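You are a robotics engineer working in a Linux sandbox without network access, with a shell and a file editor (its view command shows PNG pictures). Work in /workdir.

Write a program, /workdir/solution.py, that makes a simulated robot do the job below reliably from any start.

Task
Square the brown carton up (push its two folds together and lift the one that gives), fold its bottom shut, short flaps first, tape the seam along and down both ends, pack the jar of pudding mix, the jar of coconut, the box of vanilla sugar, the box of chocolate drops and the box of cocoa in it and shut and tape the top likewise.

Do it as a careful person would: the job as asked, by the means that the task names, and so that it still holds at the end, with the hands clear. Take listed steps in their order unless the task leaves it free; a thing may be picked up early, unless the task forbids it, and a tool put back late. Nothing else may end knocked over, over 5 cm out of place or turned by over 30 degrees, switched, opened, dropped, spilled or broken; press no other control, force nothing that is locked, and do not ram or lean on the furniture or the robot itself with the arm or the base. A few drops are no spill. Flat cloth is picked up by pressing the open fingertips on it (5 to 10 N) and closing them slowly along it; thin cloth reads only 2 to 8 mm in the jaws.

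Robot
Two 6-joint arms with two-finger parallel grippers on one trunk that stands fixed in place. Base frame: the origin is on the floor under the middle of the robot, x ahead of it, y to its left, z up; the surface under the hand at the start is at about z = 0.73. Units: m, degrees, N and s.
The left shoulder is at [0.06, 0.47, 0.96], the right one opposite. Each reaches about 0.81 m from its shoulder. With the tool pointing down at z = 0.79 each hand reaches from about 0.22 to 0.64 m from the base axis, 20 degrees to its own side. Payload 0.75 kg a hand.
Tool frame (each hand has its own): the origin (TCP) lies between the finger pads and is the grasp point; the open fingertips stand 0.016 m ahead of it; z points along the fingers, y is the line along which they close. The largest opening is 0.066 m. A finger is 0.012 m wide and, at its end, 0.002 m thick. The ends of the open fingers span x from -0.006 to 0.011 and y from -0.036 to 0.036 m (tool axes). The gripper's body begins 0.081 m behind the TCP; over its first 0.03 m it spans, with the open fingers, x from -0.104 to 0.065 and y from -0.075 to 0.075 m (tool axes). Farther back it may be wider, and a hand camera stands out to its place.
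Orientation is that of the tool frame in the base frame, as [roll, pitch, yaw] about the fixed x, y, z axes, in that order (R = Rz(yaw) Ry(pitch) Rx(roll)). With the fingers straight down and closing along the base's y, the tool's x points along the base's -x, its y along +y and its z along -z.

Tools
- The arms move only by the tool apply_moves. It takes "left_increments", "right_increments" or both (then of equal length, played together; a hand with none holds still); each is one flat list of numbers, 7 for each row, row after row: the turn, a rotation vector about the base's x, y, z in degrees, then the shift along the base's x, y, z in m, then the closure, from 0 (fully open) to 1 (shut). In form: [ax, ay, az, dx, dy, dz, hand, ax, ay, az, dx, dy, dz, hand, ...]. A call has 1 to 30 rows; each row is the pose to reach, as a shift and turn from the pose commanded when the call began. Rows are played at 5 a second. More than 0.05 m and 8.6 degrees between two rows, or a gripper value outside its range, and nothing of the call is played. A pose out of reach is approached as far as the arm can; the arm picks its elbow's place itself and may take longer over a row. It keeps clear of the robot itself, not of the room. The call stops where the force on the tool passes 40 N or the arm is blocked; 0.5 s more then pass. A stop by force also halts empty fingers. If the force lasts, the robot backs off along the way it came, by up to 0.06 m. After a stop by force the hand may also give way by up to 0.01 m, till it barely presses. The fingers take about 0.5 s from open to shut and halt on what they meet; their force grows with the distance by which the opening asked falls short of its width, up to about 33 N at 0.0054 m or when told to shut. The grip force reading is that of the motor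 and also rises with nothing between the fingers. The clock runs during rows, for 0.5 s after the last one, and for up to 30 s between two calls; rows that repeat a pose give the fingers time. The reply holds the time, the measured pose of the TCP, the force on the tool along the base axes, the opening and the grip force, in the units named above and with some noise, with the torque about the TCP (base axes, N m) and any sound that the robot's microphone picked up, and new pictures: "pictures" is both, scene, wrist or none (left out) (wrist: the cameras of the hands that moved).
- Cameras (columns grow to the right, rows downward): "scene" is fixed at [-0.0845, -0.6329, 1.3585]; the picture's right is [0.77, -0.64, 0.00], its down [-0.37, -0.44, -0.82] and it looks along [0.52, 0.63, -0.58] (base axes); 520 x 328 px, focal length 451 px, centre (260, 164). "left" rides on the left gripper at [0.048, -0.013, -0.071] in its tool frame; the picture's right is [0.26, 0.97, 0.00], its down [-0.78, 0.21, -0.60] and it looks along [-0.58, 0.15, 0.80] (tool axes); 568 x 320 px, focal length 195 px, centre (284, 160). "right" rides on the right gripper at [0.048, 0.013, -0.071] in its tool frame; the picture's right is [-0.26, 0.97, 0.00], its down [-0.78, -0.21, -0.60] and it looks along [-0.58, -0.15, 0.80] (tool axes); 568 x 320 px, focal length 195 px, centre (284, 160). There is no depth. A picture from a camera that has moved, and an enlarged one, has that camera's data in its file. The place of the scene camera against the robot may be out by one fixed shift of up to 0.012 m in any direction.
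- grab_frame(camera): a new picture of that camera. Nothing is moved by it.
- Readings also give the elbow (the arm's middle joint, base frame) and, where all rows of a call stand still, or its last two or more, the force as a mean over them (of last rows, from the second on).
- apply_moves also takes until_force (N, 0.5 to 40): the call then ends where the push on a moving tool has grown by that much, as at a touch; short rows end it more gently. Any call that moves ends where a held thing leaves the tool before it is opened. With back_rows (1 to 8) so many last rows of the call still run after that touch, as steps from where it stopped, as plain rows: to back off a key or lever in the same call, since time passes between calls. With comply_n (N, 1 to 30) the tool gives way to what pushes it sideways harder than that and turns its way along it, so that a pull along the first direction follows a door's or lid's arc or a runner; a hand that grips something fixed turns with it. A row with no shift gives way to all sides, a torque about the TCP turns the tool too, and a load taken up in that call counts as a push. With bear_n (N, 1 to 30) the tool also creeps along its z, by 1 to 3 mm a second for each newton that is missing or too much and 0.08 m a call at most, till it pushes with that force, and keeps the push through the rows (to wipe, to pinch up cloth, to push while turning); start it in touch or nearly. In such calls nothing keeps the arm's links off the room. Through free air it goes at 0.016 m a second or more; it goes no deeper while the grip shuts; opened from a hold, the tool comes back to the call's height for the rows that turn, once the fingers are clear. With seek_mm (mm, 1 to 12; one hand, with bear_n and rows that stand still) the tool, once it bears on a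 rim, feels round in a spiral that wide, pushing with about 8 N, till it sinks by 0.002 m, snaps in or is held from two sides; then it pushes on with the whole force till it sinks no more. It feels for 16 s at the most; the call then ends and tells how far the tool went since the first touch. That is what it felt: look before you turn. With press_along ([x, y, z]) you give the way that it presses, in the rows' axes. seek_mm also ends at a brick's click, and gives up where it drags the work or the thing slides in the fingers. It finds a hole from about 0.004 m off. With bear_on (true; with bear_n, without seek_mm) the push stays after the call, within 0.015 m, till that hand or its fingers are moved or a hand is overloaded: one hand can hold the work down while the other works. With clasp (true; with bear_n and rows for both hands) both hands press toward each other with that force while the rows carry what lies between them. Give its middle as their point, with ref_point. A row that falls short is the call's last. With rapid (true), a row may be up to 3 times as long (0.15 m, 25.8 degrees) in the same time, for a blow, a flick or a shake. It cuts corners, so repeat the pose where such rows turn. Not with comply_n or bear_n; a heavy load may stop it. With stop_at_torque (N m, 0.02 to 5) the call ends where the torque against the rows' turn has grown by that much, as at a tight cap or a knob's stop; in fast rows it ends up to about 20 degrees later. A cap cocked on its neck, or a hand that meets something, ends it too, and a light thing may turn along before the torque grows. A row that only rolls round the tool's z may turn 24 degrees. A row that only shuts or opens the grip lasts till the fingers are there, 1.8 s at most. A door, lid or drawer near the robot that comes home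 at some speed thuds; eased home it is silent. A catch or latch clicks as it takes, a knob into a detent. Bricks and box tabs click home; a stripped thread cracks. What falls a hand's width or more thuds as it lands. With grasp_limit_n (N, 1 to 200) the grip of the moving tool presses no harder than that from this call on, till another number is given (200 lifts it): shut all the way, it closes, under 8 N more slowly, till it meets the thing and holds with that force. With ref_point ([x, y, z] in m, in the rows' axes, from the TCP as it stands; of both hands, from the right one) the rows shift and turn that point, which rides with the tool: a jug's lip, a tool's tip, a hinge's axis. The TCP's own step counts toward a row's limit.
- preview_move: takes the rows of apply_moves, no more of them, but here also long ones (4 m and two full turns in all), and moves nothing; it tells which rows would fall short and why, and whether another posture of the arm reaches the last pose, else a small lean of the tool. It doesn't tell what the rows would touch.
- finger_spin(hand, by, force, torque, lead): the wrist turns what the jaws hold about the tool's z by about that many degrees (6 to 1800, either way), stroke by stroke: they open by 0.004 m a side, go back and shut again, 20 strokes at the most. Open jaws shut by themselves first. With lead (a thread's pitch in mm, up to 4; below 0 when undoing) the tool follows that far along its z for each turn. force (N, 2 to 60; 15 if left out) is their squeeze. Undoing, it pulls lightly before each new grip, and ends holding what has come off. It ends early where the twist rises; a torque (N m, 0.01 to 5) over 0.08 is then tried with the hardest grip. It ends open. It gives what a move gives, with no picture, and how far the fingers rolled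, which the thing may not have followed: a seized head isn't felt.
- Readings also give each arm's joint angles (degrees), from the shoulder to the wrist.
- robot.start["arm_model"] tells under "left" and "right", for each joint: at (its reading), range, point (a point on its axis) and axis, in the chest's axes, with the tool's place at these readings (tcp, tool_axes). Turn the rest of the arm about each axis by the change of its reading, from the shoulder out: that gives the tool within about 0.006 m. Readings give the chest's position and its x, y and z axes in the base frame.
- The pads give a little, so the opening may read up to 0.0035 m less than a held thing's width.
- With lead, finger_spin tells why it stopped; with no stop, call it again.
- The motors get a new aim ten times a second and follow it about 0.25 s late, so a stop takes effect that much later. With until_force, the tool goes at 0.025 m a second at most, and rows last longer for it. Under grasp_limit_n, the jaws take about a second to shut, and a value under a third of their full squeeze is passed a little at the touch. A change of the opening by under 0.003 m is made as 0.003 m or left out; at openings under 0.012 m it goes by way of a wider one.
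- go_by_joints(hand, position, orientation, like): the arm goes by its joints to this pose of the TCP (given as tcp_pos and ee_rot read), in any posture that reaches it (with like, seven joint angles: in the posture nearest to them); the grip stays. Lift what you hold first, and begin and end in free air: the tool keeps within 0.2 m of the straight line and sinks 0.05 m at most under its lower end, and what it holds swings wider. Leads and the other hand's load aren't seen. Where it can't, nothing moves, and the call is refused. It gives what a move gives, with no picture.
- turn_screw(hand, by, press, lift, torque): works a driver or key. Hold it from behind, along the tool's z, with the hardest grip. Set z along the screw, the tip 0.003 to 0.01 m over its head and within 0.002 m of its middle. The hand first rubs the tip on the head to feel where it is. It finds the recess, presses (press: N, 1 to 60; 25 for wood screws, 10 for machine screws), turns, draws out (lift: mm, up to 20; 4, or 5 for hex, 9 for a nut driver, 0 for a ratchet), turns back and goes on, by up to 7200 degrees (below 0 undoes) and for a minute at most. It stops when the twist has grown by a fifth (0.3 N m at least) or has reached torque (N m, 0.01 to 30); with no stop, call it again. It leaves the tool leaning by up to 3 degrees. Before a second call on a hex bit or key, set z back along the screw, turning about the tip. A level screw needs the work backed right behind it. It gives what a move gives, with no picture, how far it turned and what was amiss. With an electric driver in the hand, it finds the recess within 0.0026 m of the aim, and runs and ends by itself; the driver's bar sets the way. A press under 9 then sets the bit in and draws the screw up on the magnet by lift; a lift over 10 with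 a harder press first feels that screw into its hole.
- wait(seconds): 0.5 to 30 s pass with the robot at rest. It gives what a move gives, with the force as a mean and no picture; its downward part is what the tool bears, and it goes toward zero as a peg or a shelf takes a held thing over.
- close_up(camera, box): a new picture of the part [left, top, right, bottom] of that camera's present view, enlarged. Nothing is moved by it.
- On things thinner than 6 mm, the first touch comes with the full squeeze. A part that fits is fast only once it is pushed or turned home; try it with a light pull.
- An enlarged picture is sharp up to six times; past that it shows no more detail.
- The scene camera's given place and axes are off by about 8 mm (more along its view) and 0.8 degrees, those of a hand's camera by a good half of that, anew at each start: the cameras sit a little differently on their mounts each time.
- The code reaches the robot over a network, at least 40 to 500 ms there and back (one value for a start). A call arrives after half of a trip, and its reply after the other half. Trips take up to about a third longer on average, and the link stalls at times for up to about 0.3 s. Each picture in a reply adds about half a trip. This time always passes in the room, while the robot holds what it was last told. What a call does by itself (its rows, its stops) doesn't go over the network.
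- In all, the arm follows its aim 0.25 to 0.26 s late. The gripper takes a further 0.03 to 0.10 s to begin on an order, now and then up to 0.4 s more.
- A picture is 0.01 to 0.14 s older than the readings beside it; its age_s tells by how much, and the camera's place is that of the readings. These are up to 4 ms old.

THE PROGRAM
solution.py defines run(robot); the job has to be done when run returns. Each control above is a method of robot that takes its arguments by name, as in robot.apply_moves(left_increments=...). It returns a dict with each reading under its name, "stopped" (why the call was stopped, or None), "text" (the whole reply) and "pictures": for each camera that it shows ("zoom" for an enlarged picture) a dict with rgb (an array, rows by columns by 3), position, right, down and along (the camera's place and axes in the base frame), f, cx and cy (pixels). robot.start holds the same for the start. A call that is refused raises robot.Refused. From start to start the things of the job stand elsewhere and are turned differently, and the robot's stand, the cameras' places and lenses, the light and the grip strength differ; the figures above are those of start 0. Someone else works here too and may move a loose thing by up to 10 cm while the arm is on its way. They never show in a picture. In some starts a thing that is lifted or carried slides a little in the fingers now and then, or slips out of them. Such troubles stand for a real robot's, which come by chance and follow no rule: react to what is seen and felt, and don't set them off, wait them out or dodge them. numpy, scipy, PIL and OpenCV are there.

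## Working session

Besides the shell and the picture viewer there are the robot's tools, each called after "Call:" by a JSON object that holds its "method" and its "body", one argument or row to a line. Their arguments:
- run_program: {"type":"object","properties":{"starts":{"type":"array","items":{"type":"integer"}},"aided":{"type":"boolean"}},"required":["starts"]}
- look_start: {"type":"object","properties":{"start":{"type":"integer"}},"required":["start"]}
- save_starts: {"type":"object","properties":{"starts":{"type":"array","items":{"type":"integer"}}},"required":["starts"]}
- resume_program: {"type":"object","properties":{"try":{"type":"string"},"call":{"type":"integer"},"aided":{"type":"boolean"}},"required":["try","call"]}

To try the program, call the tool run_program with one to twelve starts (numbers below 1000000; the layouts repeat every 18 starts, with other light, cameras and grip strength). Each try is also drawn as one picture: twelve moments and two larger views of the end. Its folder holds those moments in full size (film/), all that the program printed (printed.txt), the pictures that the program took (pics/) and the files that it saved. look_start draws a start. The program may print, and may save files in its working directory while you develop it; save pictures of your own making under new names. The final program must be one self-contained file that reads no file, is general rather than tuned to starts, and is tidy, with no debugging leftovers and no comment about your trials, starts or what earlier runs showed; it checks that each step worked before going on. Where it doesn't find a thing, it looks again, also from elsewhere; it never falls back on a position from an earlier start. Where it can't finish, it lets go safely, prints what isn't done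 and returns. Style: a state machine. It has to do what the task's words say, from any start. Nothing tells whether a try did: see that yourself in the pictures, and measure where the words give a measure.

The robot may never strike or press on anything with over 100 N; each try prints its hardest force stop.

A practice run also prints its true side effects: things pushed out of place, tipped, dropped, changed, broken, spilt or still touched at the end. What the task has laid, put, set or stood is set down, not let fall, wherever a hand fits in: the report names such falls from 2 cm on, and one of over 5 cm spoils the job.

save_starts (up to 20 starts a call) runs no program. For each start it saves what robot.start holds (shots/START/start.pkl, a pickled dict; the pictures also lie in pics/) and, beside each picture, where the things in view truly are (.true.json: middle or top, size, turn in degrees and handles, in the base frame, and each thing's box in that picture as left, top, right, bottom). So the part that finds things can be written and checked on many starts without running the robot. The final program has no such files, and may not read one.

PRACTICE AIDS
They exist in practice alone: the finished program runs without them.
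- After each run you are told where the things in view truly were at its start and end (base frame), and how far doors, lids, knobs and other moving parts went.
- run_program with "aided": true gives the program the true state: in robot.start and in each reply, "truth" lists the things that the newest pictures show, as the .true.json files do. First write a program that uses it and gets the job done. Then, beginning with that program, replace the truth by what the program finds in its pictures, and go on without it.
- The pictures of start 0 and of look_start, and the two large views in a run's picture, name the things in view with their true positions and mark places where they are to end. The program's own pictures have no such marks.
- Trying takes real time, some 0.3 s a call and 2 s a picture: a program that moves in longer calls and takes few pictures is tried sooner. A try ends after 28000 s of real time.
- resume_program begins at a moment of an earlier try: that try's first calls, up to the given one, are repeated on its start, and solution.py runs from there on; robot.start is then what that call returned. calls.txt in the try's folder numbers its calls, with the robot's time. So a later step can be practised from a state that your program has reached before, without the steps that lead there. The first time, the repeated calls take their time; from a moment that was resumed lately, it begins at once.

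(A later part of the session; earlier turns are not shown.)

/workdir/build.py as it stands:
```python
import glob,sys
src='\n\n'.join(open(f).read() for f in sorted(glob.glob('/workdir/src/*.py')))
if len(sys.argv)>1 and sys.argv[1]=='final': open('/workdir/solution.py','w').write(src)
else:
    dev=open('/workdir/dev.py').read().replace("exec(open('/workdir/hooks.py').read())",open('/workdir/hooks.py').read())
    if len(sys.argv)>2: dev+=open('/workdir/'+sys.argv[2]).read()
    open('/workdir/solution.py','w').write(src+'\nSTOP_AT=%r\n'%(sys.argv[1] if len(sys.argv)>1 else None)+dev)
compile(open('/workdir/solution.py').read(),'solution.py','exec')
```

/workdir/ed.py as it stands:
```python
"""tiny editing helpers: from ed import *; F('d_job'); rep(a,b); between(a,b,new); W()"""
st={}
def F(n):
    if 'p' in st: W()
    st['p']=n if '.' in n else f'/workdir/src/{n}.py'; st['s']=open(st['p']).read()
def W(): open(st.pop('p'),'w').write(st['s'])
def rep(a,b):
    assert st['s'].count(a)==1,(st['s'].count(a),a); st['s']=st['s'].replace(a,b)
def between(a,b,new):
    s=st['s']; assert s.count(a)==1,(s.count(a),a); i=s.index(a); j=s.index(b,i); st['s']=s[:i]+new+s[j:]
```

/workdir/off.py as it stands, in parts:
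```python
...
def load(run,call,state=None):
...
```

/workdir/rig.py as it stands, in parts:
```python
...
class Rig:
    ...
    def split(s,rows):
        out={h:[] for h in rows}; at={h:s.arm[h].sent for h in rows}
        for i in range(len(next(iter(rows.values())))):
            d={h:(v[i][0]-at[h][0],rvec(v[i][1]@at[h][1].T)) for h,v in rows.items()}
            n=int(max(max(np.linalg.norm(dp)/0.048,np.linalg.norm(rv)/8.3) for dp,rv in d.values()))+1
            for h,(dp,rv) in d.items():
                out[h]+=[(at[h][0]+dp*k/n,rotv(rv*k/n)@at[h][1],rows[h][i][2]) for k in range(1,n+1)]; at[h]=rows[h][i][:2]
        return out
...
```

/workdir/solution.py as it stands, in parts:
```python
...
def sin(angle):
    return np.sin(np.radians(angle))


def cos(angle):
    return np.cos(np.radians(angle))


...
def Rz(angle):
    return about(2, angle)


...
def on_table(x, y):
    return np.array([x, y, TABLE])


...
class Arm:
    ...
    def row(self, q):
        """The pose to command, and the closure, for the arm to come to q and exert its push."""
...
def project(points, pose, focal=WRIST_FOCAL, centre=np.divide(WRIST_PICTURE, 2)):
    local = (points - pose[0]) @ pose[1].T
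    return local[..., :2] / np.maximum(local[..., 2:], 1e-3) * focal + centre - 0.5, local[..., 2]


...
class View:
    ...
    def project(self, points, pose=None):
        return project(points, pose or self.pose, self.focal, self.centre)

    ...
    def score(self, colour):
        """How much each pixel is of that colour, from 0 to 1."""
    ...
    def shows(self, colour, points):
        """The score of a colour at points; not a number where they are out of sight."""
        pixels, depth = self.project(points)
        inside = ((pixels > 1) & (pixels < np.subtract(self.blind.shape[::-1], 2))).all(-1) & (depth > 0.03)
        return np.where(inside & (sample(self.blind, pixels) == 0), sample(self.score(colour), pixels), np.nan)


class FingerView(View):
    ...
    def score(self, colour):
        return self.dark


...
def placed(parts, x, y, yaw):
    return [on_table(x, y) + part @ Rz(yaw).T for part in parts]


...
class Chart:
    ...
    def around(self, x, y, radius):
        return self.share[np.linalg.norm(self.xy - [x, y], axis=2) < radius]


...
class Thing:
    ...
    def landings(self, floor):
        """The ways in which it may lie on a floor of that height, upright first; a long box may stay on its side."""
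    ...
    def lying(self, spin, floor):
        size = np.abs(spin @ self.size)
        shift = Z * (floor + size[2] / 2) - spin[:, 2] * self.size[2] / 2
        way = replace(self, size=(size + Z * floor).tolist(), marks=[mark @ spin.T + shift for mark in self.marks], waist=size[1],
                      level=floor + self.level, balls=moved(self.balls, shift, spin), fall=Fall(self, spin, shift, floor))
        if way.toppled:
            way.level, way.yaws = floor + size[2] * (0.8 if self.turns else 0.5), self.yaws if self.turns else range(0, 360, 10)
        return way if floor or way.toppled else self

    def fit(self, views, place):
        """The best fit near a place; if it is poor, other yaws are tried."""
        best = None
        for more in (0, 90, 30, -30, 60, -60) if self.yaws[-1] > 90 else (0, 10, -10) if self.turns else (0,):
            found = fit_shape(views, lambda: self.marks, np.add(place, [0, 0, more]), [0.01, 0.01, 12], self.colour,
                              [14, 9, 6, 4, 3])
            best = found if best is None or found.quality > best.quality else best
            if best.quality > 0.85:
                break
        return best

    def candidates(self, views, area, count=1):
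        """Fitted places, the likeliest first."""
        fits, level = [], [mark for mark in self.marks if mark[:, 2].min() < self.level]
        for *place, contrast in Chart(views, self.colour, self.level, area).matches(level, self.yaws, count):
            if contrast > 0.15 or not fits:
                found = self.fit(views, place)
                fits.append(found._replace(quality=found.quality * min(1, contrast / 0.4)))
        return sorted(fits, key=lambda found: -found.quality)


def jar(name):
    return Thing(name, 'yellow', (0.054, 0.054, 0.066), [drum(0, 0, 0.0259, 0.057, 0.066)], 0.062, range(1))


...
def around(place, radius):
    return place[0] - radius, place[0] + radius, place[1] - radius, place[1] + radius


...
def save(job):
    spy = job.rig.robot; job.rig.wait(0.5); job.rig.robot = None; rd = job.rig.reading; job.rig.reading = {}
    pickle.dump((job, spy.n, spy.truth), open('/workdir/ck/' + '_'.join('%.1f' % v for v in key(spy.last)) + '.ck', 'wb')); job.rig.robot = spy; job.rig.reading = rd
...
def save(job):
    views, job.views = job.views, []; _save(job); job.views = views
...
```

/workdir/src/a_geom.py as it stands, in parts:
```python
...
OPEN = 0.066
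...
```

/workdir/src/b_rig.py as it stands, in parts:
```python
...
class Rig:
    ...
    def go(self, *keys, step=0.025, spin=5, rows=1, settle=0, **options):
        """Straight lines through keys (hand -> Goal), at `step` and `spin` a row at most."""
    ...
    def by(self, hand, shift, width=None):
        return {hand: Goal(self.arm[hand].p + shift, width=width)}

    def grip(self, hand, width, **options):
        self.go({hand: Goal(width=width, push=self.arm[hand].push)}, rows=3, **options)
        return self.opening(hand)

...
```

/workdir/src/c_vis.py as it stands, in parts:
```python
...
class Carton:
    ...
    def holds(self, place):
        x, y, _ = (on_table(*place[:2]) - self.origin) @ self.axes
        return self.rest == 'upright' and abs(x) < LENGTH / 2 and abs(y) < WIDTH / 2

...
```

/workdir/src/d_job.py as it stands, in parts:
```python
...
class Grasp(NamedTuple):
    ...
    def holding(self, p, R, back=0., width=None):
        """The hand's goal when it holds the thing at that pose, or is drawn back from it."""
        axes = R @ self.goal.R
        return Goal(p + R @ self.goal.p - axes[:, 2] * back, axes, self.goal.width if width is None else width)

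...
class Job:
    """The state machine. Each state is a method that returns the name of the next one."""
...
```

Call:
{"method": "run_program", "body": {
  "starts": [54,56,58],
  "aided": true
}}

```text
start 54: the program ran to its end; ended at 487 s after 240 calls; force stops 0; side effects: none; picture: runs/086_start54/film.png
truly, at the start (base frame, m): jar of pudding mix middle [0.321, 0.073, 0.763], turned -173.0 degrees; brown carton inside top [0.38, -0.115, 0.808], turned -90.0 degrees; jar of coconut middle [0.484, 0.299, 0.763], turned 58.0 degrees; box of vanilla sugar middle [0.42, 0.051, 0.748], turned 165.0 degrees; box of chocolate drops middle [0.613, 0.134, 0.749], turned -14.0 degrees; box of cocoa middle [0.597, -0.011, 0.761], turned 145.0 degrees; brown carton left bottom flap middle [0.34, -0.08, 0.738], turned to 0.0 degrees (shut 90.0, open 0.0); brown carton front bottom flap middle [0.336, -0.115, 0.732], turned to 0.0 degrees (shut 90.0, open 0.0); brown carton left wall middle [0.425, -0.08, 0.738], turned to 2.0 degrees (shut 90.0, open 0.0); brown carton back bottom flap middle [0.336, -0.265, 0.741], turned to 0.0 degrees (shut 90.0, open 0.0); brown carton back wall middle [0.425, -0.265, 0.741], turned to 178.0 degrees (shut 90.0, open 0.0); brown carton left top flap middle [0.51, -0.08, 0.738], turned to 0.0 degrees (shut 90.0, open 0.0); brown carton front top flap middle [0.514, -0.115, 0.732], turned to 0.0 degrees (shut 90.0, open 0.0); brown carton back top flap middle [0.514, -0.265, 0.741], turned to 0.0 degrees (shut 90.0, open 0.0)
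truly, at the end (base frame, m): jar of pudding mix middle [0.368, 0.655, 0.763], turned -25.0 degrees; brown carton inside top [0.38, -0.115, 0.808], turned -90.0 degrees; jar of coconut middle [0.499, 0.297, 0.763], turned -178.0 degrees; box of vanilla sugar middle [0.399, 0.289, 0.748], turned 59.0 degrees; box of chocolate drops middle [0.497, 0.426, 0.749], turned -61.0 degrees; box of cocoa middle [0.27, 0.306, 0.761], turned -103.0 degrees; red tape gun middle [0.454, -0.531, 0.759], turned 10.0 degrees; brown carton back bottom flap middle [0.336, -0.265, 0.741], turned to 0.0 degrees (shut 90.0, open 0.0); brown carton back wall middle [0.425, -0.265, 0.741], turned to 178.0 degrees (shut 90.0, open 0.0); brown carton back top flap middle [0.514, -0.265, 0.741], turned to 0.0 degrees (shut 90.0, open 0.0); brown carton front bottom flap middle [0.336, -0.115, 0.732], turned to 0.0 degrees (shut 90.0, open 0.0); brown carton left bottom flap middle [0.34, -0.08, 0.738], turned to 0.0 degrees (shut 90.0, open 0.0); brown carton left wall middle [0.425, -0.08, 0.738], turned to 2.0 degrees (shut 90.0, open 0.0); brown carton front top flap middle [0.514, -0.115, 0.732], turned to 0.0 degrees (shut 90.0, open 0.0)
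truly, parts that move: brown carton left bottom flap turns from 90 (shut) to 0 (open) degrees: 0 at the start, 0 to 0 on the way, 0 at the end; brown carton front bottom flap turns from 90 (shut) to 0 (open) degrees: 0 at the start, 0 to 0 on the way, 0 at the end; brown carton left wall turns from 90 (shut) to 0 (open) degrees: 2 at the start, 2 to 2 on the way, 2 at the end; brown carton back bottom flap turns from 90 (shut) to 0 (open) degrees: 0 at the start, 0 to 0 on the way, 0 at the end; brown carton back wall turns from 90 (shut) to 0 (open) degrees: 178 at the start, 178 to 178 on the way, 178 at the end; brown carton left top flap turns from 90 (shut) to 0 (open) degrees: 0 at the start, 0 to 0 on the way, 0 at the end; brown carton front top flap turns from 90 (shut) to 0 (open) degrees: 0 at the start, 0 to 0 on the way, 0 at the end; brown carton back top flap turns from 90 (shut) to 0 (open) degrees: 0 at the start, 0 to 0 on the way, 0 at the end

start 56: the program ran to its end; ended at 554 s after 332 calls; force stops 0; side effects: none; picture: runs/086_start56/film.png
truly, at the start (base frame, m): jar of pudding mix middle [0.364, 0.154, 0.763], turned 10.0 degrees; brown carton inside top [0.43, -0.065, 0.808], turned -90.0 degrees; jar of coconut middle [0.508, 0.354, 0.763], turned 98.0 degrees; box of vanilla sugar middle [0.673, 0.207, 0.748], turned -110.0 degrees; box of chocolate drops middle [0.559, 0.189, 0.749], turned 48.0 degrees; box of cocoa middle [0.37, 0.32, 0.761], turned -13.0 degrees; brown carton left bottom flap middle [0.39, -0.03, 0.738], turned to 0.0 degrees (shut 90.0, open 0.0); brown carton front bottom flap middle [0.386, -0.065, 0.732], turned to 0.0 degrees (shut 90.0, open 0.0); brown carton back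 bottom flap middle [0.386, -0.215, 0.741], turned to 0.0 degrees (shut 90.0, open 0.0); brown carton left wall middle [0.475, -0.03, 0.738], turned to 2.0 degrees (shut 90.0, open 0.0); brown carton back wall middle [0.475, -0.215, 0.741], turned to 178.0 degrees (shut 90.0, open 0.0); brown carton left top flap middle [0.56, -0.03, 0.738], turned to 0.0 degrees (shut 90.0, open 0.0); brown carton front top flap middle [0.564, -0.065, 0.732], turned to 0.0 degrees (shut 90.0, open 0.0); brown carton back top flap middle [0.564, -0.215, 0.741], turned to 0.0 degrees (shut 90.0, open 0.0)
truly, at the end (base frame, m): 
truly, parts that move: brown carton left bottom flap turns from 90 (shut) to 0 (open) degrees: 0 at the start, 0 to 0 on the way, 0 at the end; brown carton front bottom flap turns from 90 (shut) to 0 (open) degrees: 0 at the start, 0 to 0 on the way, 0 at the end; brown carton back bottom flap turns from 90 (shut) to 0 (open) degrees: 0 at the start, 0 to 0 on the way, 0 at the end; brown carton left wall turns from 90 (shut) to 0 (open) degrees: 2 at the start, 2 to 2 on the way, 2 at the end; brown carton back wall turns from 90 (shut) to 0 (open) degrees: 178 at the start, 178 to 178 on the way, 178 at the end; brown carton left top flap turns from 90 (shut) to 0 (open) degrees: 0 at the start, 0 to 0 on the way, 0 at the end; brown carton front top flap turns from 90 (shut) to 0 (open) degrees: 0 at the start, 0 to 0 on the way, 0 at the end; brown carton back top flap turns from 90 (shut) to 0 (open) degrees: 0 at the start, 0 to 0 on the way, 0 at the end

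start 58: the program ran to its end; ended at 416 s after 265 calls; force stops 0; side effects: none; picture: runs/086_start58/film.png
truly, at the start (base frame, m): brown carton middle [0.397, -0.267, 0.732], turned -94.0 degrees; jar of pudding mix middle [0.28, 0.176, 0.763], turned 153.0 degrees; brown carton inside top [0.352, -0.264, 0.808], turned -94.0 degrees; jar of coconut middle [0.367, 0.196, 0.763], turned 3.0 degrees; box of vanilla sugar middle [0.393, 0.018, 0.748], turned -107.0 degrees; box of chocolate drops middle [0.465, 0.025, 0.749], turned 101.0 degrees; box of cocoa middle [0.558, 0.048, 0.761], turned 88.0 degrees; brown carton left bottom flap middle [0.314, -0.226, 0.738], turned to 0.0 degrees (shut 90.0, open 0.0); brown carton left wall middle [0.399, -0.232, 0.738], turned to 2.0 degrees (shut 90.0, open 0.0); brown carton front bottom flap middle [0.308, -0.261, 0.732], turned to 0.0 degrees (shut 90.0, open 0.0); brown carton left top flap middle [0.484, -0.237, 0.738], turned to 0.0 degrees (shut 90.0, open 0.0); brown carton front top flap middle [0.485, -0.273, 0.732], turned to 0.0 degrees (shut 90.0, open 0.0); brown carton back bottom flap middle [0.298, -0.41, 0.741], turned to 0.0 degrees (shut 90.0, open 0.0); brown carton back wall middle [0.387, -0.416, 0.741], turned to 178.0 degrees (shut 90.0, open 0.0); brown carton back top flap middle [0.475, -0.422, 0.741], turned to 0.0 degrees (shut 90.0, open 0.0)
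truly, at the end (base frame, m): jar of pudding mix middle [0.436, 0.66, 0.763], turned -89.0 degrees; brown carton inside top [0.352, -0.264, 0.808], turned -94.0 degrees; jar of coconut middle [0.458, 0.304, 0.763], turned -114.0 degrees; box of vanilla sugar middle [0.474, 0.408, 0.748], turned -178.0 degrees; box of chocolate drops middle [0.305, 0.32, 0.749], turned 33.0 degrees; box of cocoa middle [0.481, 0.52, 0.761], turned 101.0 degrees; red tape gun middle [0.404, -0.631, 0.759], turned 10.0 degrees; brown carton right wall middle [0.384, -0.452, 0.734], turned to 2.0 degrees (shut 90.0, open 0.0); brown carton back wall middle [0.387, -0.416, 0.741], turned to 178.0 degrees (shut 90.0, open 0.0); brown carton back top flap middle [0.475, -0.422, 0.741], turned to 0.0 degrees (shut 90.0, open 0.0); brown carton back bottom flap middle [0.298, -0.41, 0.741], turned to 0.0 degrees (shut 90.0, open 0.0); brown carton front top flap middle [0.485, -0.273, 0.732], turned to 0.0 degrees (shut 90.0, open 0.0); brown carton front bottom flap middle [0.308, -0.261, 0.732], turned to 0.0 degrees (shut 90.0, open 0.0); brown carton left wall middle [0.399, -0.232, 0.738], turned to 2.0 degrees (shut 90.0, open 0.0); brown carton left top flap middle [0.484, -0.237, 0.738], turned to 0.0 degrees (shut 90.0, open 0.0); brown carton left bottom flap middle [0.314, -0.226, 0.738], turned to 0.0 degrees (shut 90.0, open 0.0)
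truly, parts that move: brown carton left bottom flap turns from 90 (shut) to 0 (open) degrees: 0 at the start, 0 to 0 on the way, 0 at the end; brown carton left wall turns from 90 (shut) to 0 (open) degrees: 2 at the start, 2 to 2 on the way, 2 at the end; brown carton front bottom flap turns from 90 (shut) to 0 (open) degrees: 0 at the start, 0 to 0 on the way, 0 at the end; brown carton left top flap turns from 90 (shut) to 0 (open) degrees: 0 at the start, 0 to 0 on the way, 0 at the end; brown carton front top flap turns from 90 (shut) to 0 (open) degrees: 0 at the start, 0 to 0 on the way, 0 at the end; brown carton back bottom flap turns from 90 (shut) to 0 (open) degrees: 0 at the start, 0 to 0 on the way, 0 at the end; brown carton back wall turns from 90 (shut) to 0 (open) degrees: 178 at the start, 178 to 178 on the way, 178 at the end; brown carton back top flap turns from 90 (shut) to 0 (open) degrees: 0 at the start, 0 to 0 on the way, 0 at the end
```

```bash
cd /workdir; for s in 54 56 58; do echo "-- $s"; sed -n '/^=====/,$p' runs/086_start$s/log.txt | grep -vE "^   (grip|sees.*True)|^=====|^== " | sed -E 's/(jar|box) of //; s/ +/ /g; s/\(([0-9]+), ([0-9]+), ([0-9]+)\)/\1x\2x\3/g; s/0000+[0-9]+//g' | cut -c1-215 | head -22; done
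```

```text
-- 54
 finds #139 pudding mix 54x54x66 0.23 [0.577 0.639] -0; 66x54x54 0.36 [0.498 0.251] 101 | true [0.633, 0.635, 0.757] -122.0 90
 finds #141 pudding mix 54x54x66 0.14 [0.576 0.64 ] -0; 66x54x54 0.52 [0.632 0.643] 154 | true [0.633, 0.635, 0.757] -122.0 90
RESULT pudding mix pack up (0.054, 0.054, 0.066) [-6. 5.] 0.0 tilt 0 [0.368, 0.655, 0.763] 0
 finds #177 coconut 54x54x66 0.82 [0.493 0.301] -1; 66x54x54 0.50 [0.496 0.305] 326 | true [0.499, 0.297, 0.763] -178.0 0
RESULT coconut pack up (0.054, 0.054, 0.066) [-6. 4.] 0.0 tilt 0 [0.499, 0.297, 0.763] 0
 finds #199 vanilla sugar 70x40x36 0.94 [0.396 0.293] 60; 36x40x70 0.20 [0.385 0.308] 188; 70x36x40 0.79 [0.395 0.293] 56 | true [0.399, 0.289, 0.748] 59.0 0
RESULT vanilla sugar pack up (0.07, 0.04, 0.036) [-3. 4.] 0.5 tilt 0 [0.399, 0.289, 0.748] 0
 finds #219 chocolate drops 80x45x38 0.94 [0.493 0.43 ] 119; 38x45x80 0.19 [0.497 0.414] 208; 80x38x45 0.77 [0.49 0.429] 118 | true [0.497, 0.426, 0.749] -61.0 0
RESULT chocolate drops pack up (0.08, 0.045, 0.038) [-4. 4.] -0.3 tilt 0 [0.497, 0.426, 0.749] 0
 finds #238 cocoa 52x45x62 0.99 [0.266 0.309] 258; 62x45x52 0.50 [0.27 0.304] 256; 62x52x45 0.53 [0.274 0.307] 166 | true [0.27, 0.306, 0.761] -103.0 0
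RESULT cocoa pack up (0.052, 0.045, 0.062) [-4. 3.] 0.6 tilt 0 [0.27, 0.306, 0.761] 0
-- 56
 finds #125 pudding mix 54x54x66 0.25 [0.539 0.534] -0; 66x54x54 0.78 [0.38 0.535] 17 | true [0.434, 0.551, 0.757] -75.0 90
retrieve: the pudding mix is not in the fingers
retrieve: the pudding mix is not in the fingers
retrieve: the pudding mix is not in the fingers
RESULT pudding mix retrieve fall [0.066, 0.054, 0.05399999999999999] [-58. -16.] 0.0 tilt 90 [0.436, 0.554, 0.756] 0
 finds #182 coconut 54x54x66 0.94 [0.471 0.347] -1; 66x54x54 0.85 [0.436 0.555] 196 | true [0.474, 0.348, 0.763] 104.0 0
RESULT coconut pack up (0.054, 0.054, 0.066) [-3. -1.] 0.0 tilt 0 [0.474, 0.348, 0.763] 0
 finds #203 vanilla sugar 70x40x36 0.57 [0.499 0.474] 206; 36x40x70 0.65 [0.492 0.472] 206; 70x36x40 0.51 [0.499 0.473] 24 | true [0.489, 0.471, 0.765] -112.0 90
retrieve: the vanilla sugar does not stay where it is
retrieve: the vanilla sugar does not stay where it is
retrieve: the vanilla sugar does not stay where it is
RESULT vanilla sugar recover fall [0.036, 0.04, 0.07] [-1. -5.] 0.1 tilt 90 [0.494, 0.466, 0.765] 0
 finds #281 chocolate drops 80x45x38 0.30 [0.502 0.606] 39; 38x45x80 0.76 [0.487 0.59 ] 120; 80x38x45 0.26 [0.494 0.594] 206 | true [0.488, 0.591, 0.77] 120.0 90
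RESULT chocolate drops pack up (0.08, 0.045, 0.038) [ 0. -7.] -0.5 tilt 180 [0.494, 0.587, 0.749] 0
 finds #316 cocoa 52x45x62 0.52 [0.361 0.661] 175; 62x45x52 0.81 [0.365 0.667] 159; 62x52x45 0.69 [0.366 0.67 ] 158 | true [0.365, 0.666, 0.756] 66.0 90
RESULT cocoa pack up (0.052, 0.045, 0.062) [ 2. -6.] -0.7 tilt 180 [0.372, 0.666, 0.761] 3
-- 58
 finds #130 pudding mix 54x54x66 0.34 [0.3 0.253] 0; 66x54x54 0.79 [0.442 0.282] 238 | true [0.441, 0.284, 0.757] 150.0 90
RESULT pudding mix pack up (0.054, 0.054, 0.066) [-2. 0.] 0.0 tilt 0 [0.436, 0.66, 0.763] 0
 finds #164 coconut 54x54x66 0.38 [0.3 0.252] -0; 66x54x54 0.64 [0.422 0.35 ] 302 | true [0.452, 0.306, 0.757] 30.0 90
 STOP call 169 stopped in row 3 (left hand): the held thing left the tool; the commanded pose is now the measured one
retrieve: stopped in row 3 (left hand): the held thing left the tool; the commanded pose is now the measured one
retrieve: the coconut is not in the fingers
RESULT coconut pack up (0.054, 0.054, 0.066) [-4. -4.] 0.0 tilt 0 [0.458, 0.304, 0.763] 0
 finds #222 vanilla sugar 70x40x36 0.63 [0.47 0.405] 7; 36x40x70 0.36 [0.45 0.404] 201; 70x36x40 0.64 [0.47 0.408] 183 | true [0.474, 0.408, 0.748] -178.0 0
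RESULT vanilla sugar pack up (0.07, 0.036, 0.04) [-4. 0.] 0.7 tilt 0 [0.474, 0.408, 0.748] 0
 finds #243 chocolate drops 80x45x38 1.00 [0.305 0.316] 212; 38x45x80 0.32 [0.287 0.303] 216; 80x38x45 0.85 [0.303 0.317] 34 | true [0.305, 0.32, 0.749] 33.0 0
RESULT chocolate drops pack up (0.08, 0.045, 0.038) [-0. -4.] -0.5 tilt 0 [0.305, 0.32, 0.749] 0
 finds #263 cocoa 52x45x62 0.95 [0.48 0.516] 100; 62x45x52 0.45 [0.487 0.515] 102; 62x52x45 0.58 [0.488 0.519] 9 | true [0.481, 0.52, 0.761] 101.0 0
RESULT cocoa pack up (0.052, 0.045, 0.062) [-1. -4.] -0.5 tilt 0 [0.481, 0.52, 0.761] 0
```

```bash
cd /workdir && grep -E "sees.*sugar" runs/086_start56/log.txt | sed -n 3,8p | cut -c1-120; cat > t66.py <<'E'
import pickle,sys,numpy as np,cv2
from solution import *
from PIL import Image
rows=[]
for f in sys.argv[1:]:
    views,thing,t,carton,goods_=pickle.load(open(f,'rb')); row=[]
    for v in (views+views[-1:]*4)[:4]:
        at=v.project(np.array(t['centre']))[0]; r=28 if v.camera=='scene' else 45
        row.append(cv2.resize(cv2.getRectSubPix(v.rgb,(2*r,2*r),tuple(map(float,at))),(200,200),interpolation=cv2.INTER_CUBIC))
    rows.append(np.hstack(row))
Image.fromarray(np.vstack([np.hstack(rows[i:i+2]) for i in range(0,len(rows),2)])).save('m.png')
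E
python t66.py runs/086_start54/f141.pkl runs/086_start56/f125.pkl runs/086_start58/f130.pkl runs/086_start58/f164.pkl runs/086_start56/f203.pkl runs/086_start56/f316.pkl
```

```text
   sees #206 box of vanilla sugar True q 0.44/24 moved [ -3.  -2. -89.] err [ 0. -1.] 48.8 tilt 90
   sees #209 box of vanilla sugar True q 0.54/24 moved [ -3.  -3. -87.] err [-3. -4.] -38.3 tilt 90
   sees #211 box of vanilla sugar True q 0.49/24 moved [-1.  2.  0.] err [-4. -3.] -38.2 tilt 90
   sees #224 box of vanilla sugar True q 0.54/6 moved [ -3.   4. -85.] err [-3. -2.] -85.4 tilt 90
   sees #226 box of vanilla sugar True q 0.55/6 moved [ 2. -2. 86.] err [-0. -4.] 0.9 tilt 90
   sees #229 box of vanilla sugar True q 0.46/6 moved [-1.  2. 86.] err [-2. -3.] 86.5 tilt 90
```

View /workdir/m.png

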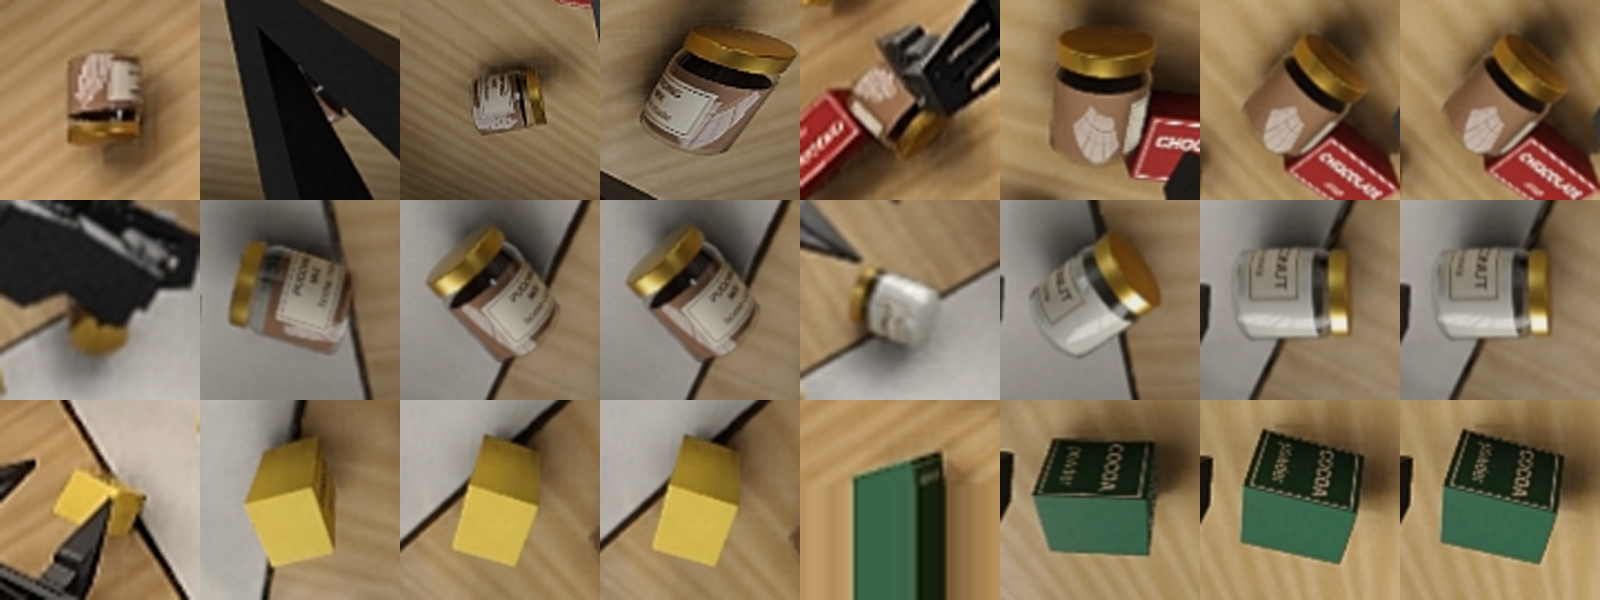

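```bash
cd /workdir && cat > e1.py <<'E'
from ed import *
F('c_vis')
rep('''            way.level, way.yaws = floor + size[2] * (0.8 if self.turns else 0.5), self.yaws if self.turns else range(0, 360, 10)
''','''            way.level = floor + size[2] * (0.8 if self.turns else 0.5)
            way.yaws = range(0, 360 if not self.turns else 90 if abs(size[0] - size[1]) < 0.008 else 180, 10)
''')
rep('''            if best.quality > 0.85:
                break
        return best
''','''            if best.quality > 0.85:
                break
        if self.toppled and not self.fall.upright.turns:
            best = best._replace(x=self.behind_lid(views, best.x))
        return best

    def behind_lid(self, views, place):
        """Of the two ways in which a jar can lie by its lid, the one that leaves the barer table uncovered."""
        lid, axis = self.marks[0][:, 0].mean(), self.level
        ridge = np.array([[x, 0.026 * sin(a), axis + 0.026 * cos(a)] for x in np.arange(-0.02, 0.022, 0.003) for a in (-40, 0, 40)])

        def bareness(place):
            scores = np.concatenate([view.shows('bare', placed([ridge], *place)[0]) for view in views])
            return np.nansum(scores) / max(1, np.isfinite(scores).sum())

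        return min(place, place + Rz(place[2]) @ [2 * lid, 0, 180], key=bareness)
''')
W()
E
python e1.py && python build.py None exp.py && cat > t67.py <<'E'
import pickle,sys,numpy as np,cv2
from solution import *
from PIL import Image
for f in 'runs/086_start54/f141.pkl runs/086_start56/f125.pkl runs/086_start58/f130.pkl runs/086_start58/f164.pkl'.split():
    views,thing,t,carton,goods_=pickle.load(open(f,'rb'))
    way=thing.landings(0)[1]; c=way.candidates(views,around(t['centre'],0.12),2)[0]
    lid=way.marks[0][:,0].mean(); ridge = np.array([[x, 0.026 * sin(a), 0.027 + 0.026 * cos(a)] for x in np.arange(-0.02, 0.022, 0.003) for a in (-40, 0, 40)])
    print(f[-17:],round(c.quality,2),((c.x[:2]-t['centre'][:2])*1000).round(),[[round(float(np.nanmean(np.r_[v.shows('bare',placed([ridge],*p)[0]),0.5])),2) for p in (c.x,c.x+Rz(c.x[2])@[2*lid,0,180])] for v in views])
ims=[]
for n in (206,209,224):
    views,thing,was=pickle.load(open(f'runs/086_start56/s{n}.pkl','rb')); v=views[0]; at=v.project(on_table(*was[:2])+Z*0.04)[0]
    hue,st,br=v.colours
    for im in (v.rgb,np.dstack([v.score('yellow')*255]*3).astype(np.uint8)):
        ims.append(cv2.resize(cv2.getRectSubPix(im,(130,130),tuple(map(float,at))),(260,260)))
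    x,y=v.project(on_table(*was[:2])+Z*0.07)[0].astype(int); print(hue[y,x],st[y,x],br[y,x])
Image.fromarray(np.hstack(ims)).save('m.png')
E
python t67.py 2>&1 | head -12
```

```text
_start54/f141.pkl 0.6 [-2.  7.] [[0.62, 0.95], [0.5, 0.5], [0.53, 0.93], [0.69, 0.88]]
_start56/f125.pkl 0.86 [1. 0.] [[0.41, 0.82], [0.8, 0.74], [0.6, 0.85]]
_start58/f130.pkl 0.87 [ 1. -3.] [[0.5, 0.83], [0.85, 0.9], [0.74, 0.98]]
_start58/f164.pkl 0.72 [-0. -4.] [[0.85, 0.91], [0.65, 0.78], [0.72, 0.99]]
82.85193 0.97617817 184.1772
82.547516 0.88859683 196.6493
82.6391 0.86461985 211.59369
```

View /workdir/m.png

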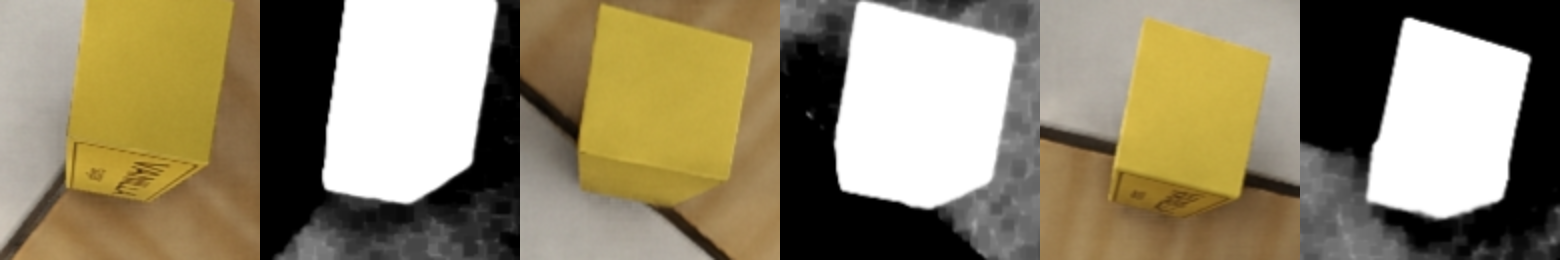

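```bash
cd /workdir && cp exp.py exp_topple.py && cat > exp.py <<'E'

DROPS = {'jar of pudding mix': (0, 0, 0), 'jar of coconut': (0.05, -0.06, 0), 'box of vanilla sugar': (-0.02, -0.01, 0), 'box of chocolate drops': (0, 0, 0), 'box of cocoa': (0.015, 0.02, 0)}
_check = Job.check_hold
def check_hold(job, hand):
    rig, thing = job.rig, job.holding[hand][0]
    if job.state == 'pack' and thing.name in DROPS and job.carton.holds(rig.arm[hand].p):
        rig.go(rig.by(hand, job.carton.axes @ DROPS.pop(thing.name))); rig.grip(hand, OPEN); rig.grip(hand, 0); print('DROPPED', thing.name)
    _check(job, hand)
Job.check_hold = check_hold
E
python build.py fold_shorts exp.py && python - <<'E' 2>&1 | head -5
from off import *
job=load('082_start28',416); print(job.state, job.done)
E
```

```text
tip_over {'shutting the bottom', 'squaring the carton up', 'taping the bottom'}
```

Call:
{"method": "resume_program", "body": {
  "try": "082_start28",
  "call": 416,
  "aided": true
}}

```text
start 28: the program ran to its end; ended at 1067 s after 157 calls; force stops 0; side effects: none; picture: runs/087_start28/film.png
truly, at the start (base frame, m): brown carton middle [0.32, -0.133, 0.732], turned -74.0 degrees; jar of pudding mix middle [0.298, 0.097, 0.763], turned -29.0 degrees; brown carton inside top [0.277, -0.145, 0.808], turned -74.0 degrees; jar of coconut middle [0.477, 0.241, 0.763], turned 162.0 degrees; box of vanilla sugar middle [0.518, 0.142, 0.748], turned 174.0 degrees; box of chocolate drops middle [0.368, 0.21, 0.749], turned 81.0 degrees; box of cocoa middle [0.458, 0.059, 0.761], turned 12.0 degrees; brown carton left wall middle [0.31, -0.1, 0.738], turned to 2.0 degrees (shut 90.0, open 0.0); brown carton left bottom flap middle [0.228, -0.122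, 0.738], turned to 0.0 degrees (shut 90.0, open 0.0); brown carton left top flap middle [0.392, -0.077, 0.738], turned to 0.0 degrees (shut 90.0, open 0.0); brown carton front bottom flap middle [0.234, -0.157, 0.732], turned to 0.0 degrees (shut 90.0, open 0.0); brown carton front top flap middle [0.405, -0.11, 0.732], turned to 0.0 degrees (shut 90.0, open 0.0); brown carton back wall middle [0.36, -0.278, 0.741], turned to 178.0 degrees (shut 90.0, open 0.0); brown carton back bottom flap middle [0.274, -0.302, 0.741], turned to 0.0 degrees (shut 90.0, open 0.0); brown carton back top flap middle [0.445, -0.254, 0.741], turned to 0.0 degrees (shut 90.0, open 0.0)
truly, at the end (base frame, m): brown carton middle [0.315, -0.034, 0.782], turned 139.0 degrees; jar of pudding mix middle [0.4, -0.052, 0.77], turned 74.0 degrees; brown carton inside top [0.365, 0.023, 0.738], turned 139.0 degrees; jar of coconut middle [0.489, 0.497, 0.763], turned -164.0 degrees; box of vanilla sugar middle [0.569, 0.398, 0.748], turned -158.0 degrees; box of chocolate drops middle [0.443, 0.297, 0.749], turned 100.0 degrees; box of cocoa middle [0.449, 0.617, 0.761], turned 80.0 degrees; red tape gun middle [0.43, -0.458, 0.759], turned 14.0 degrees; brown carton right top flap middle [0.28, 0.098, 0.867], turned to 0.7 degrees (shut 90.0, open 0.0); brown carton back top flap middle [0.431, 0.104, 0.86], turned to -44.4 degrees (shut 90.0, open 0.0); brown carton right wall middle [0.28, 0.098, 0.782], turned to 88.6 degrees (shut 90.0, open 0.0); brown carton front top flap middle [0.298, -0.054, 0.861], turned to -43.1 degrees (shut 90.0, open 0.0); brown carton back wall middle [0.413, 0.084, 0.782], turned to 91.4 degrees (shut 90.0, open 0.0); brown carton left top flap middle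 [0.448, -0.049, 0.867], turned to 0.3 degrees (shut 90.0, open 0.0); brown carton right bottom flap middle [0.309, 0.074, 0.735], turned to 89.8 degrees (shut 90.0, open 0.0)
truly, parts that move: brown carton left wall turns from 90 (shut) to 0 (open) degrees: 2 at the start, 2 to 135 on the way, 88.6 at the end; brown carton left bottom flap turns from 90 (shut) to 0 (open) degrees: 0 at the start, -6.7 to 131.9 on the way, 89.7 at the end; brown carton left top flap turns from 90 (shut) to 0 (open) degrees: 0 at the start, -4.4 to 0.4 on the way, 0.3 at the end; brown carton front bottom flap turns from 90 (shut) to 0 (open) degrees: 0 at the start, -5.4 to 90.4 on the way, 90.1 at the end; brown carton front top flap turns from 90 (shut) to 0 (open) degrees: 0 at the start, -76.3 to 3.5 on the way, -43.1 at the end; brown carton back wall turns from 90 (shut) to 0 (open) degrees: 178 at the start, 45 to 178 on the way, 91.4 at the end; brown carton back bottom flap turns from 90 (shut) to 0 (open) degrees: 0 at the start, -6.5 to 90.5 on the way, 90.1 at the end; brown carton back top flap turns from 90 (shut) to 0 (open) degrees: 0 at the start, -78.4 to 3.3 on the way, -44.4 at the end
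```

```bash
cd /workdir; cat > lv.sh <<'E'
sed -n "/^== $2/,\$p" runs/$1/log.txt | sed -E 's/(jar|box) of //g; s/ +/ /g; s/\(([0-9]+), ([0-9]+), ([0-9]+)\)/\1x\2x\3/g; s/0000+[0-9]+//g; s/[a-z][BT]=[-0-9.]+ ?//g; s/ real .*//; s/\| lag.*F/F/' | grep -vE "${5:-^ (grip|best)}" | cut -c1-${4:-170} | head -${3:-40}
E
sh lv.sh 087_start28 tip_over 48
```

```text
== tip_over call 417 t 809
 clasped #422 | w=88.6 at [ 0.4 -0.116 141.707 0.275] F 18 18
 turned #424 | w=88.6 at [ 0.392 -0.111 174.661 89.745] F 7 18
 released #426 | w=88.6 at [ 0.39 -0.109 174.068 88.52 ] F 20 16
== judge_rest call 427 t 832
 measured #431 on its side q 0.76/1 [ 0.4 -0.031] [-6. -3. 0. -0. -0. -0.] err [ 10. 78.6 -179.6] w=88.6
== stand call 432 t 841
 hanging #441 | w=88.6 at [ 0.369 0.024 138.179 4.132] F 5 6
== judge_rest call 445 t 868
 measured #449 upright q 0.77/1 [0.369 0.026] [139. -1. -1. -0. -1. 2.] err [1.9 0. 0.6] w=88.6
== splay call 450 t 874
 measured #454 upright q 0.76/1 [0.369 0.026] [139. -1. -1. -0. -1. 2.] err [ 1.9 -0.4 0.5] w=88.6
 bent #458 | w=88.6 at [ 0.364 0.024 138.751 0.045] F 9 11
== splay call 461 t 896
 measured #465 upright q 0.77/1 [0.366 0.025] [139. -1. -0. -1. -42. -45.] err [1.5 0.3 0.3] w=88.6
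== pack call 466 t 902
 sees #469 pudding mix True q 0.95/1 moved [1. 1. 0.] err [-6. 4.] 0.0 tilt 0
DROPPED pudding mix
pack: the pudding mix has slipped from the fingers
== recover call 479 t 927
 finds #487 pudding mix 54x54x66 0.00 [ 0.192 -0.081] 0; 66x54x54 0.49 [ 0.419 -0.085] 119 | true [0.4, -0.052, 0.77] 74.0 0
== pack call 488 t 937
== retrieve call 489 t 939
 sees #493 coconut True q 1.00/1 moved [-1. 0. 0.] err [-3. 1.] 0.0 tilt 0
== pack call 505 t 966
== retrieve call 506 t 968
 sees #508 chocolate drops True q 0.95/1 moved [-2. 1. 0.] err [-5. 3.] 1.0 tilt 0
== pack call 519 t 990
== retrieve call 520 t 991
 sees #523 chocolate drops True q 0.79/6 moved [-3. -0. -0.] err [-3. 3.] 0.4 tilt 0
== pack call 534 t 1011
== retrieve call 535 t 1012
 sees #538 chocolate drops True q 0.86/1 moved [-1. 0. 1.] err [-3. 3.] 0.6 tilt 0
== pack call 550 t 1033
== retrieve call 551 t 1034
 sees #554 chocolate drops True q 0.91/1 moved [-2. 0. -0.] err [-4. 3.] 0.9 tilt 0
== pack call 566 t 1055
== retrieve call 567 t 1056
giving up: retrieving the pudding mix has failed 5 times
== finish call 568 t 1058
Not done: packing the pudding mix, packing the coconut, packing the vanilla sugar, packing the chocolate drops, packing the cocoa, shutting the top, taping the top
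== END None call 573 t 1066
```

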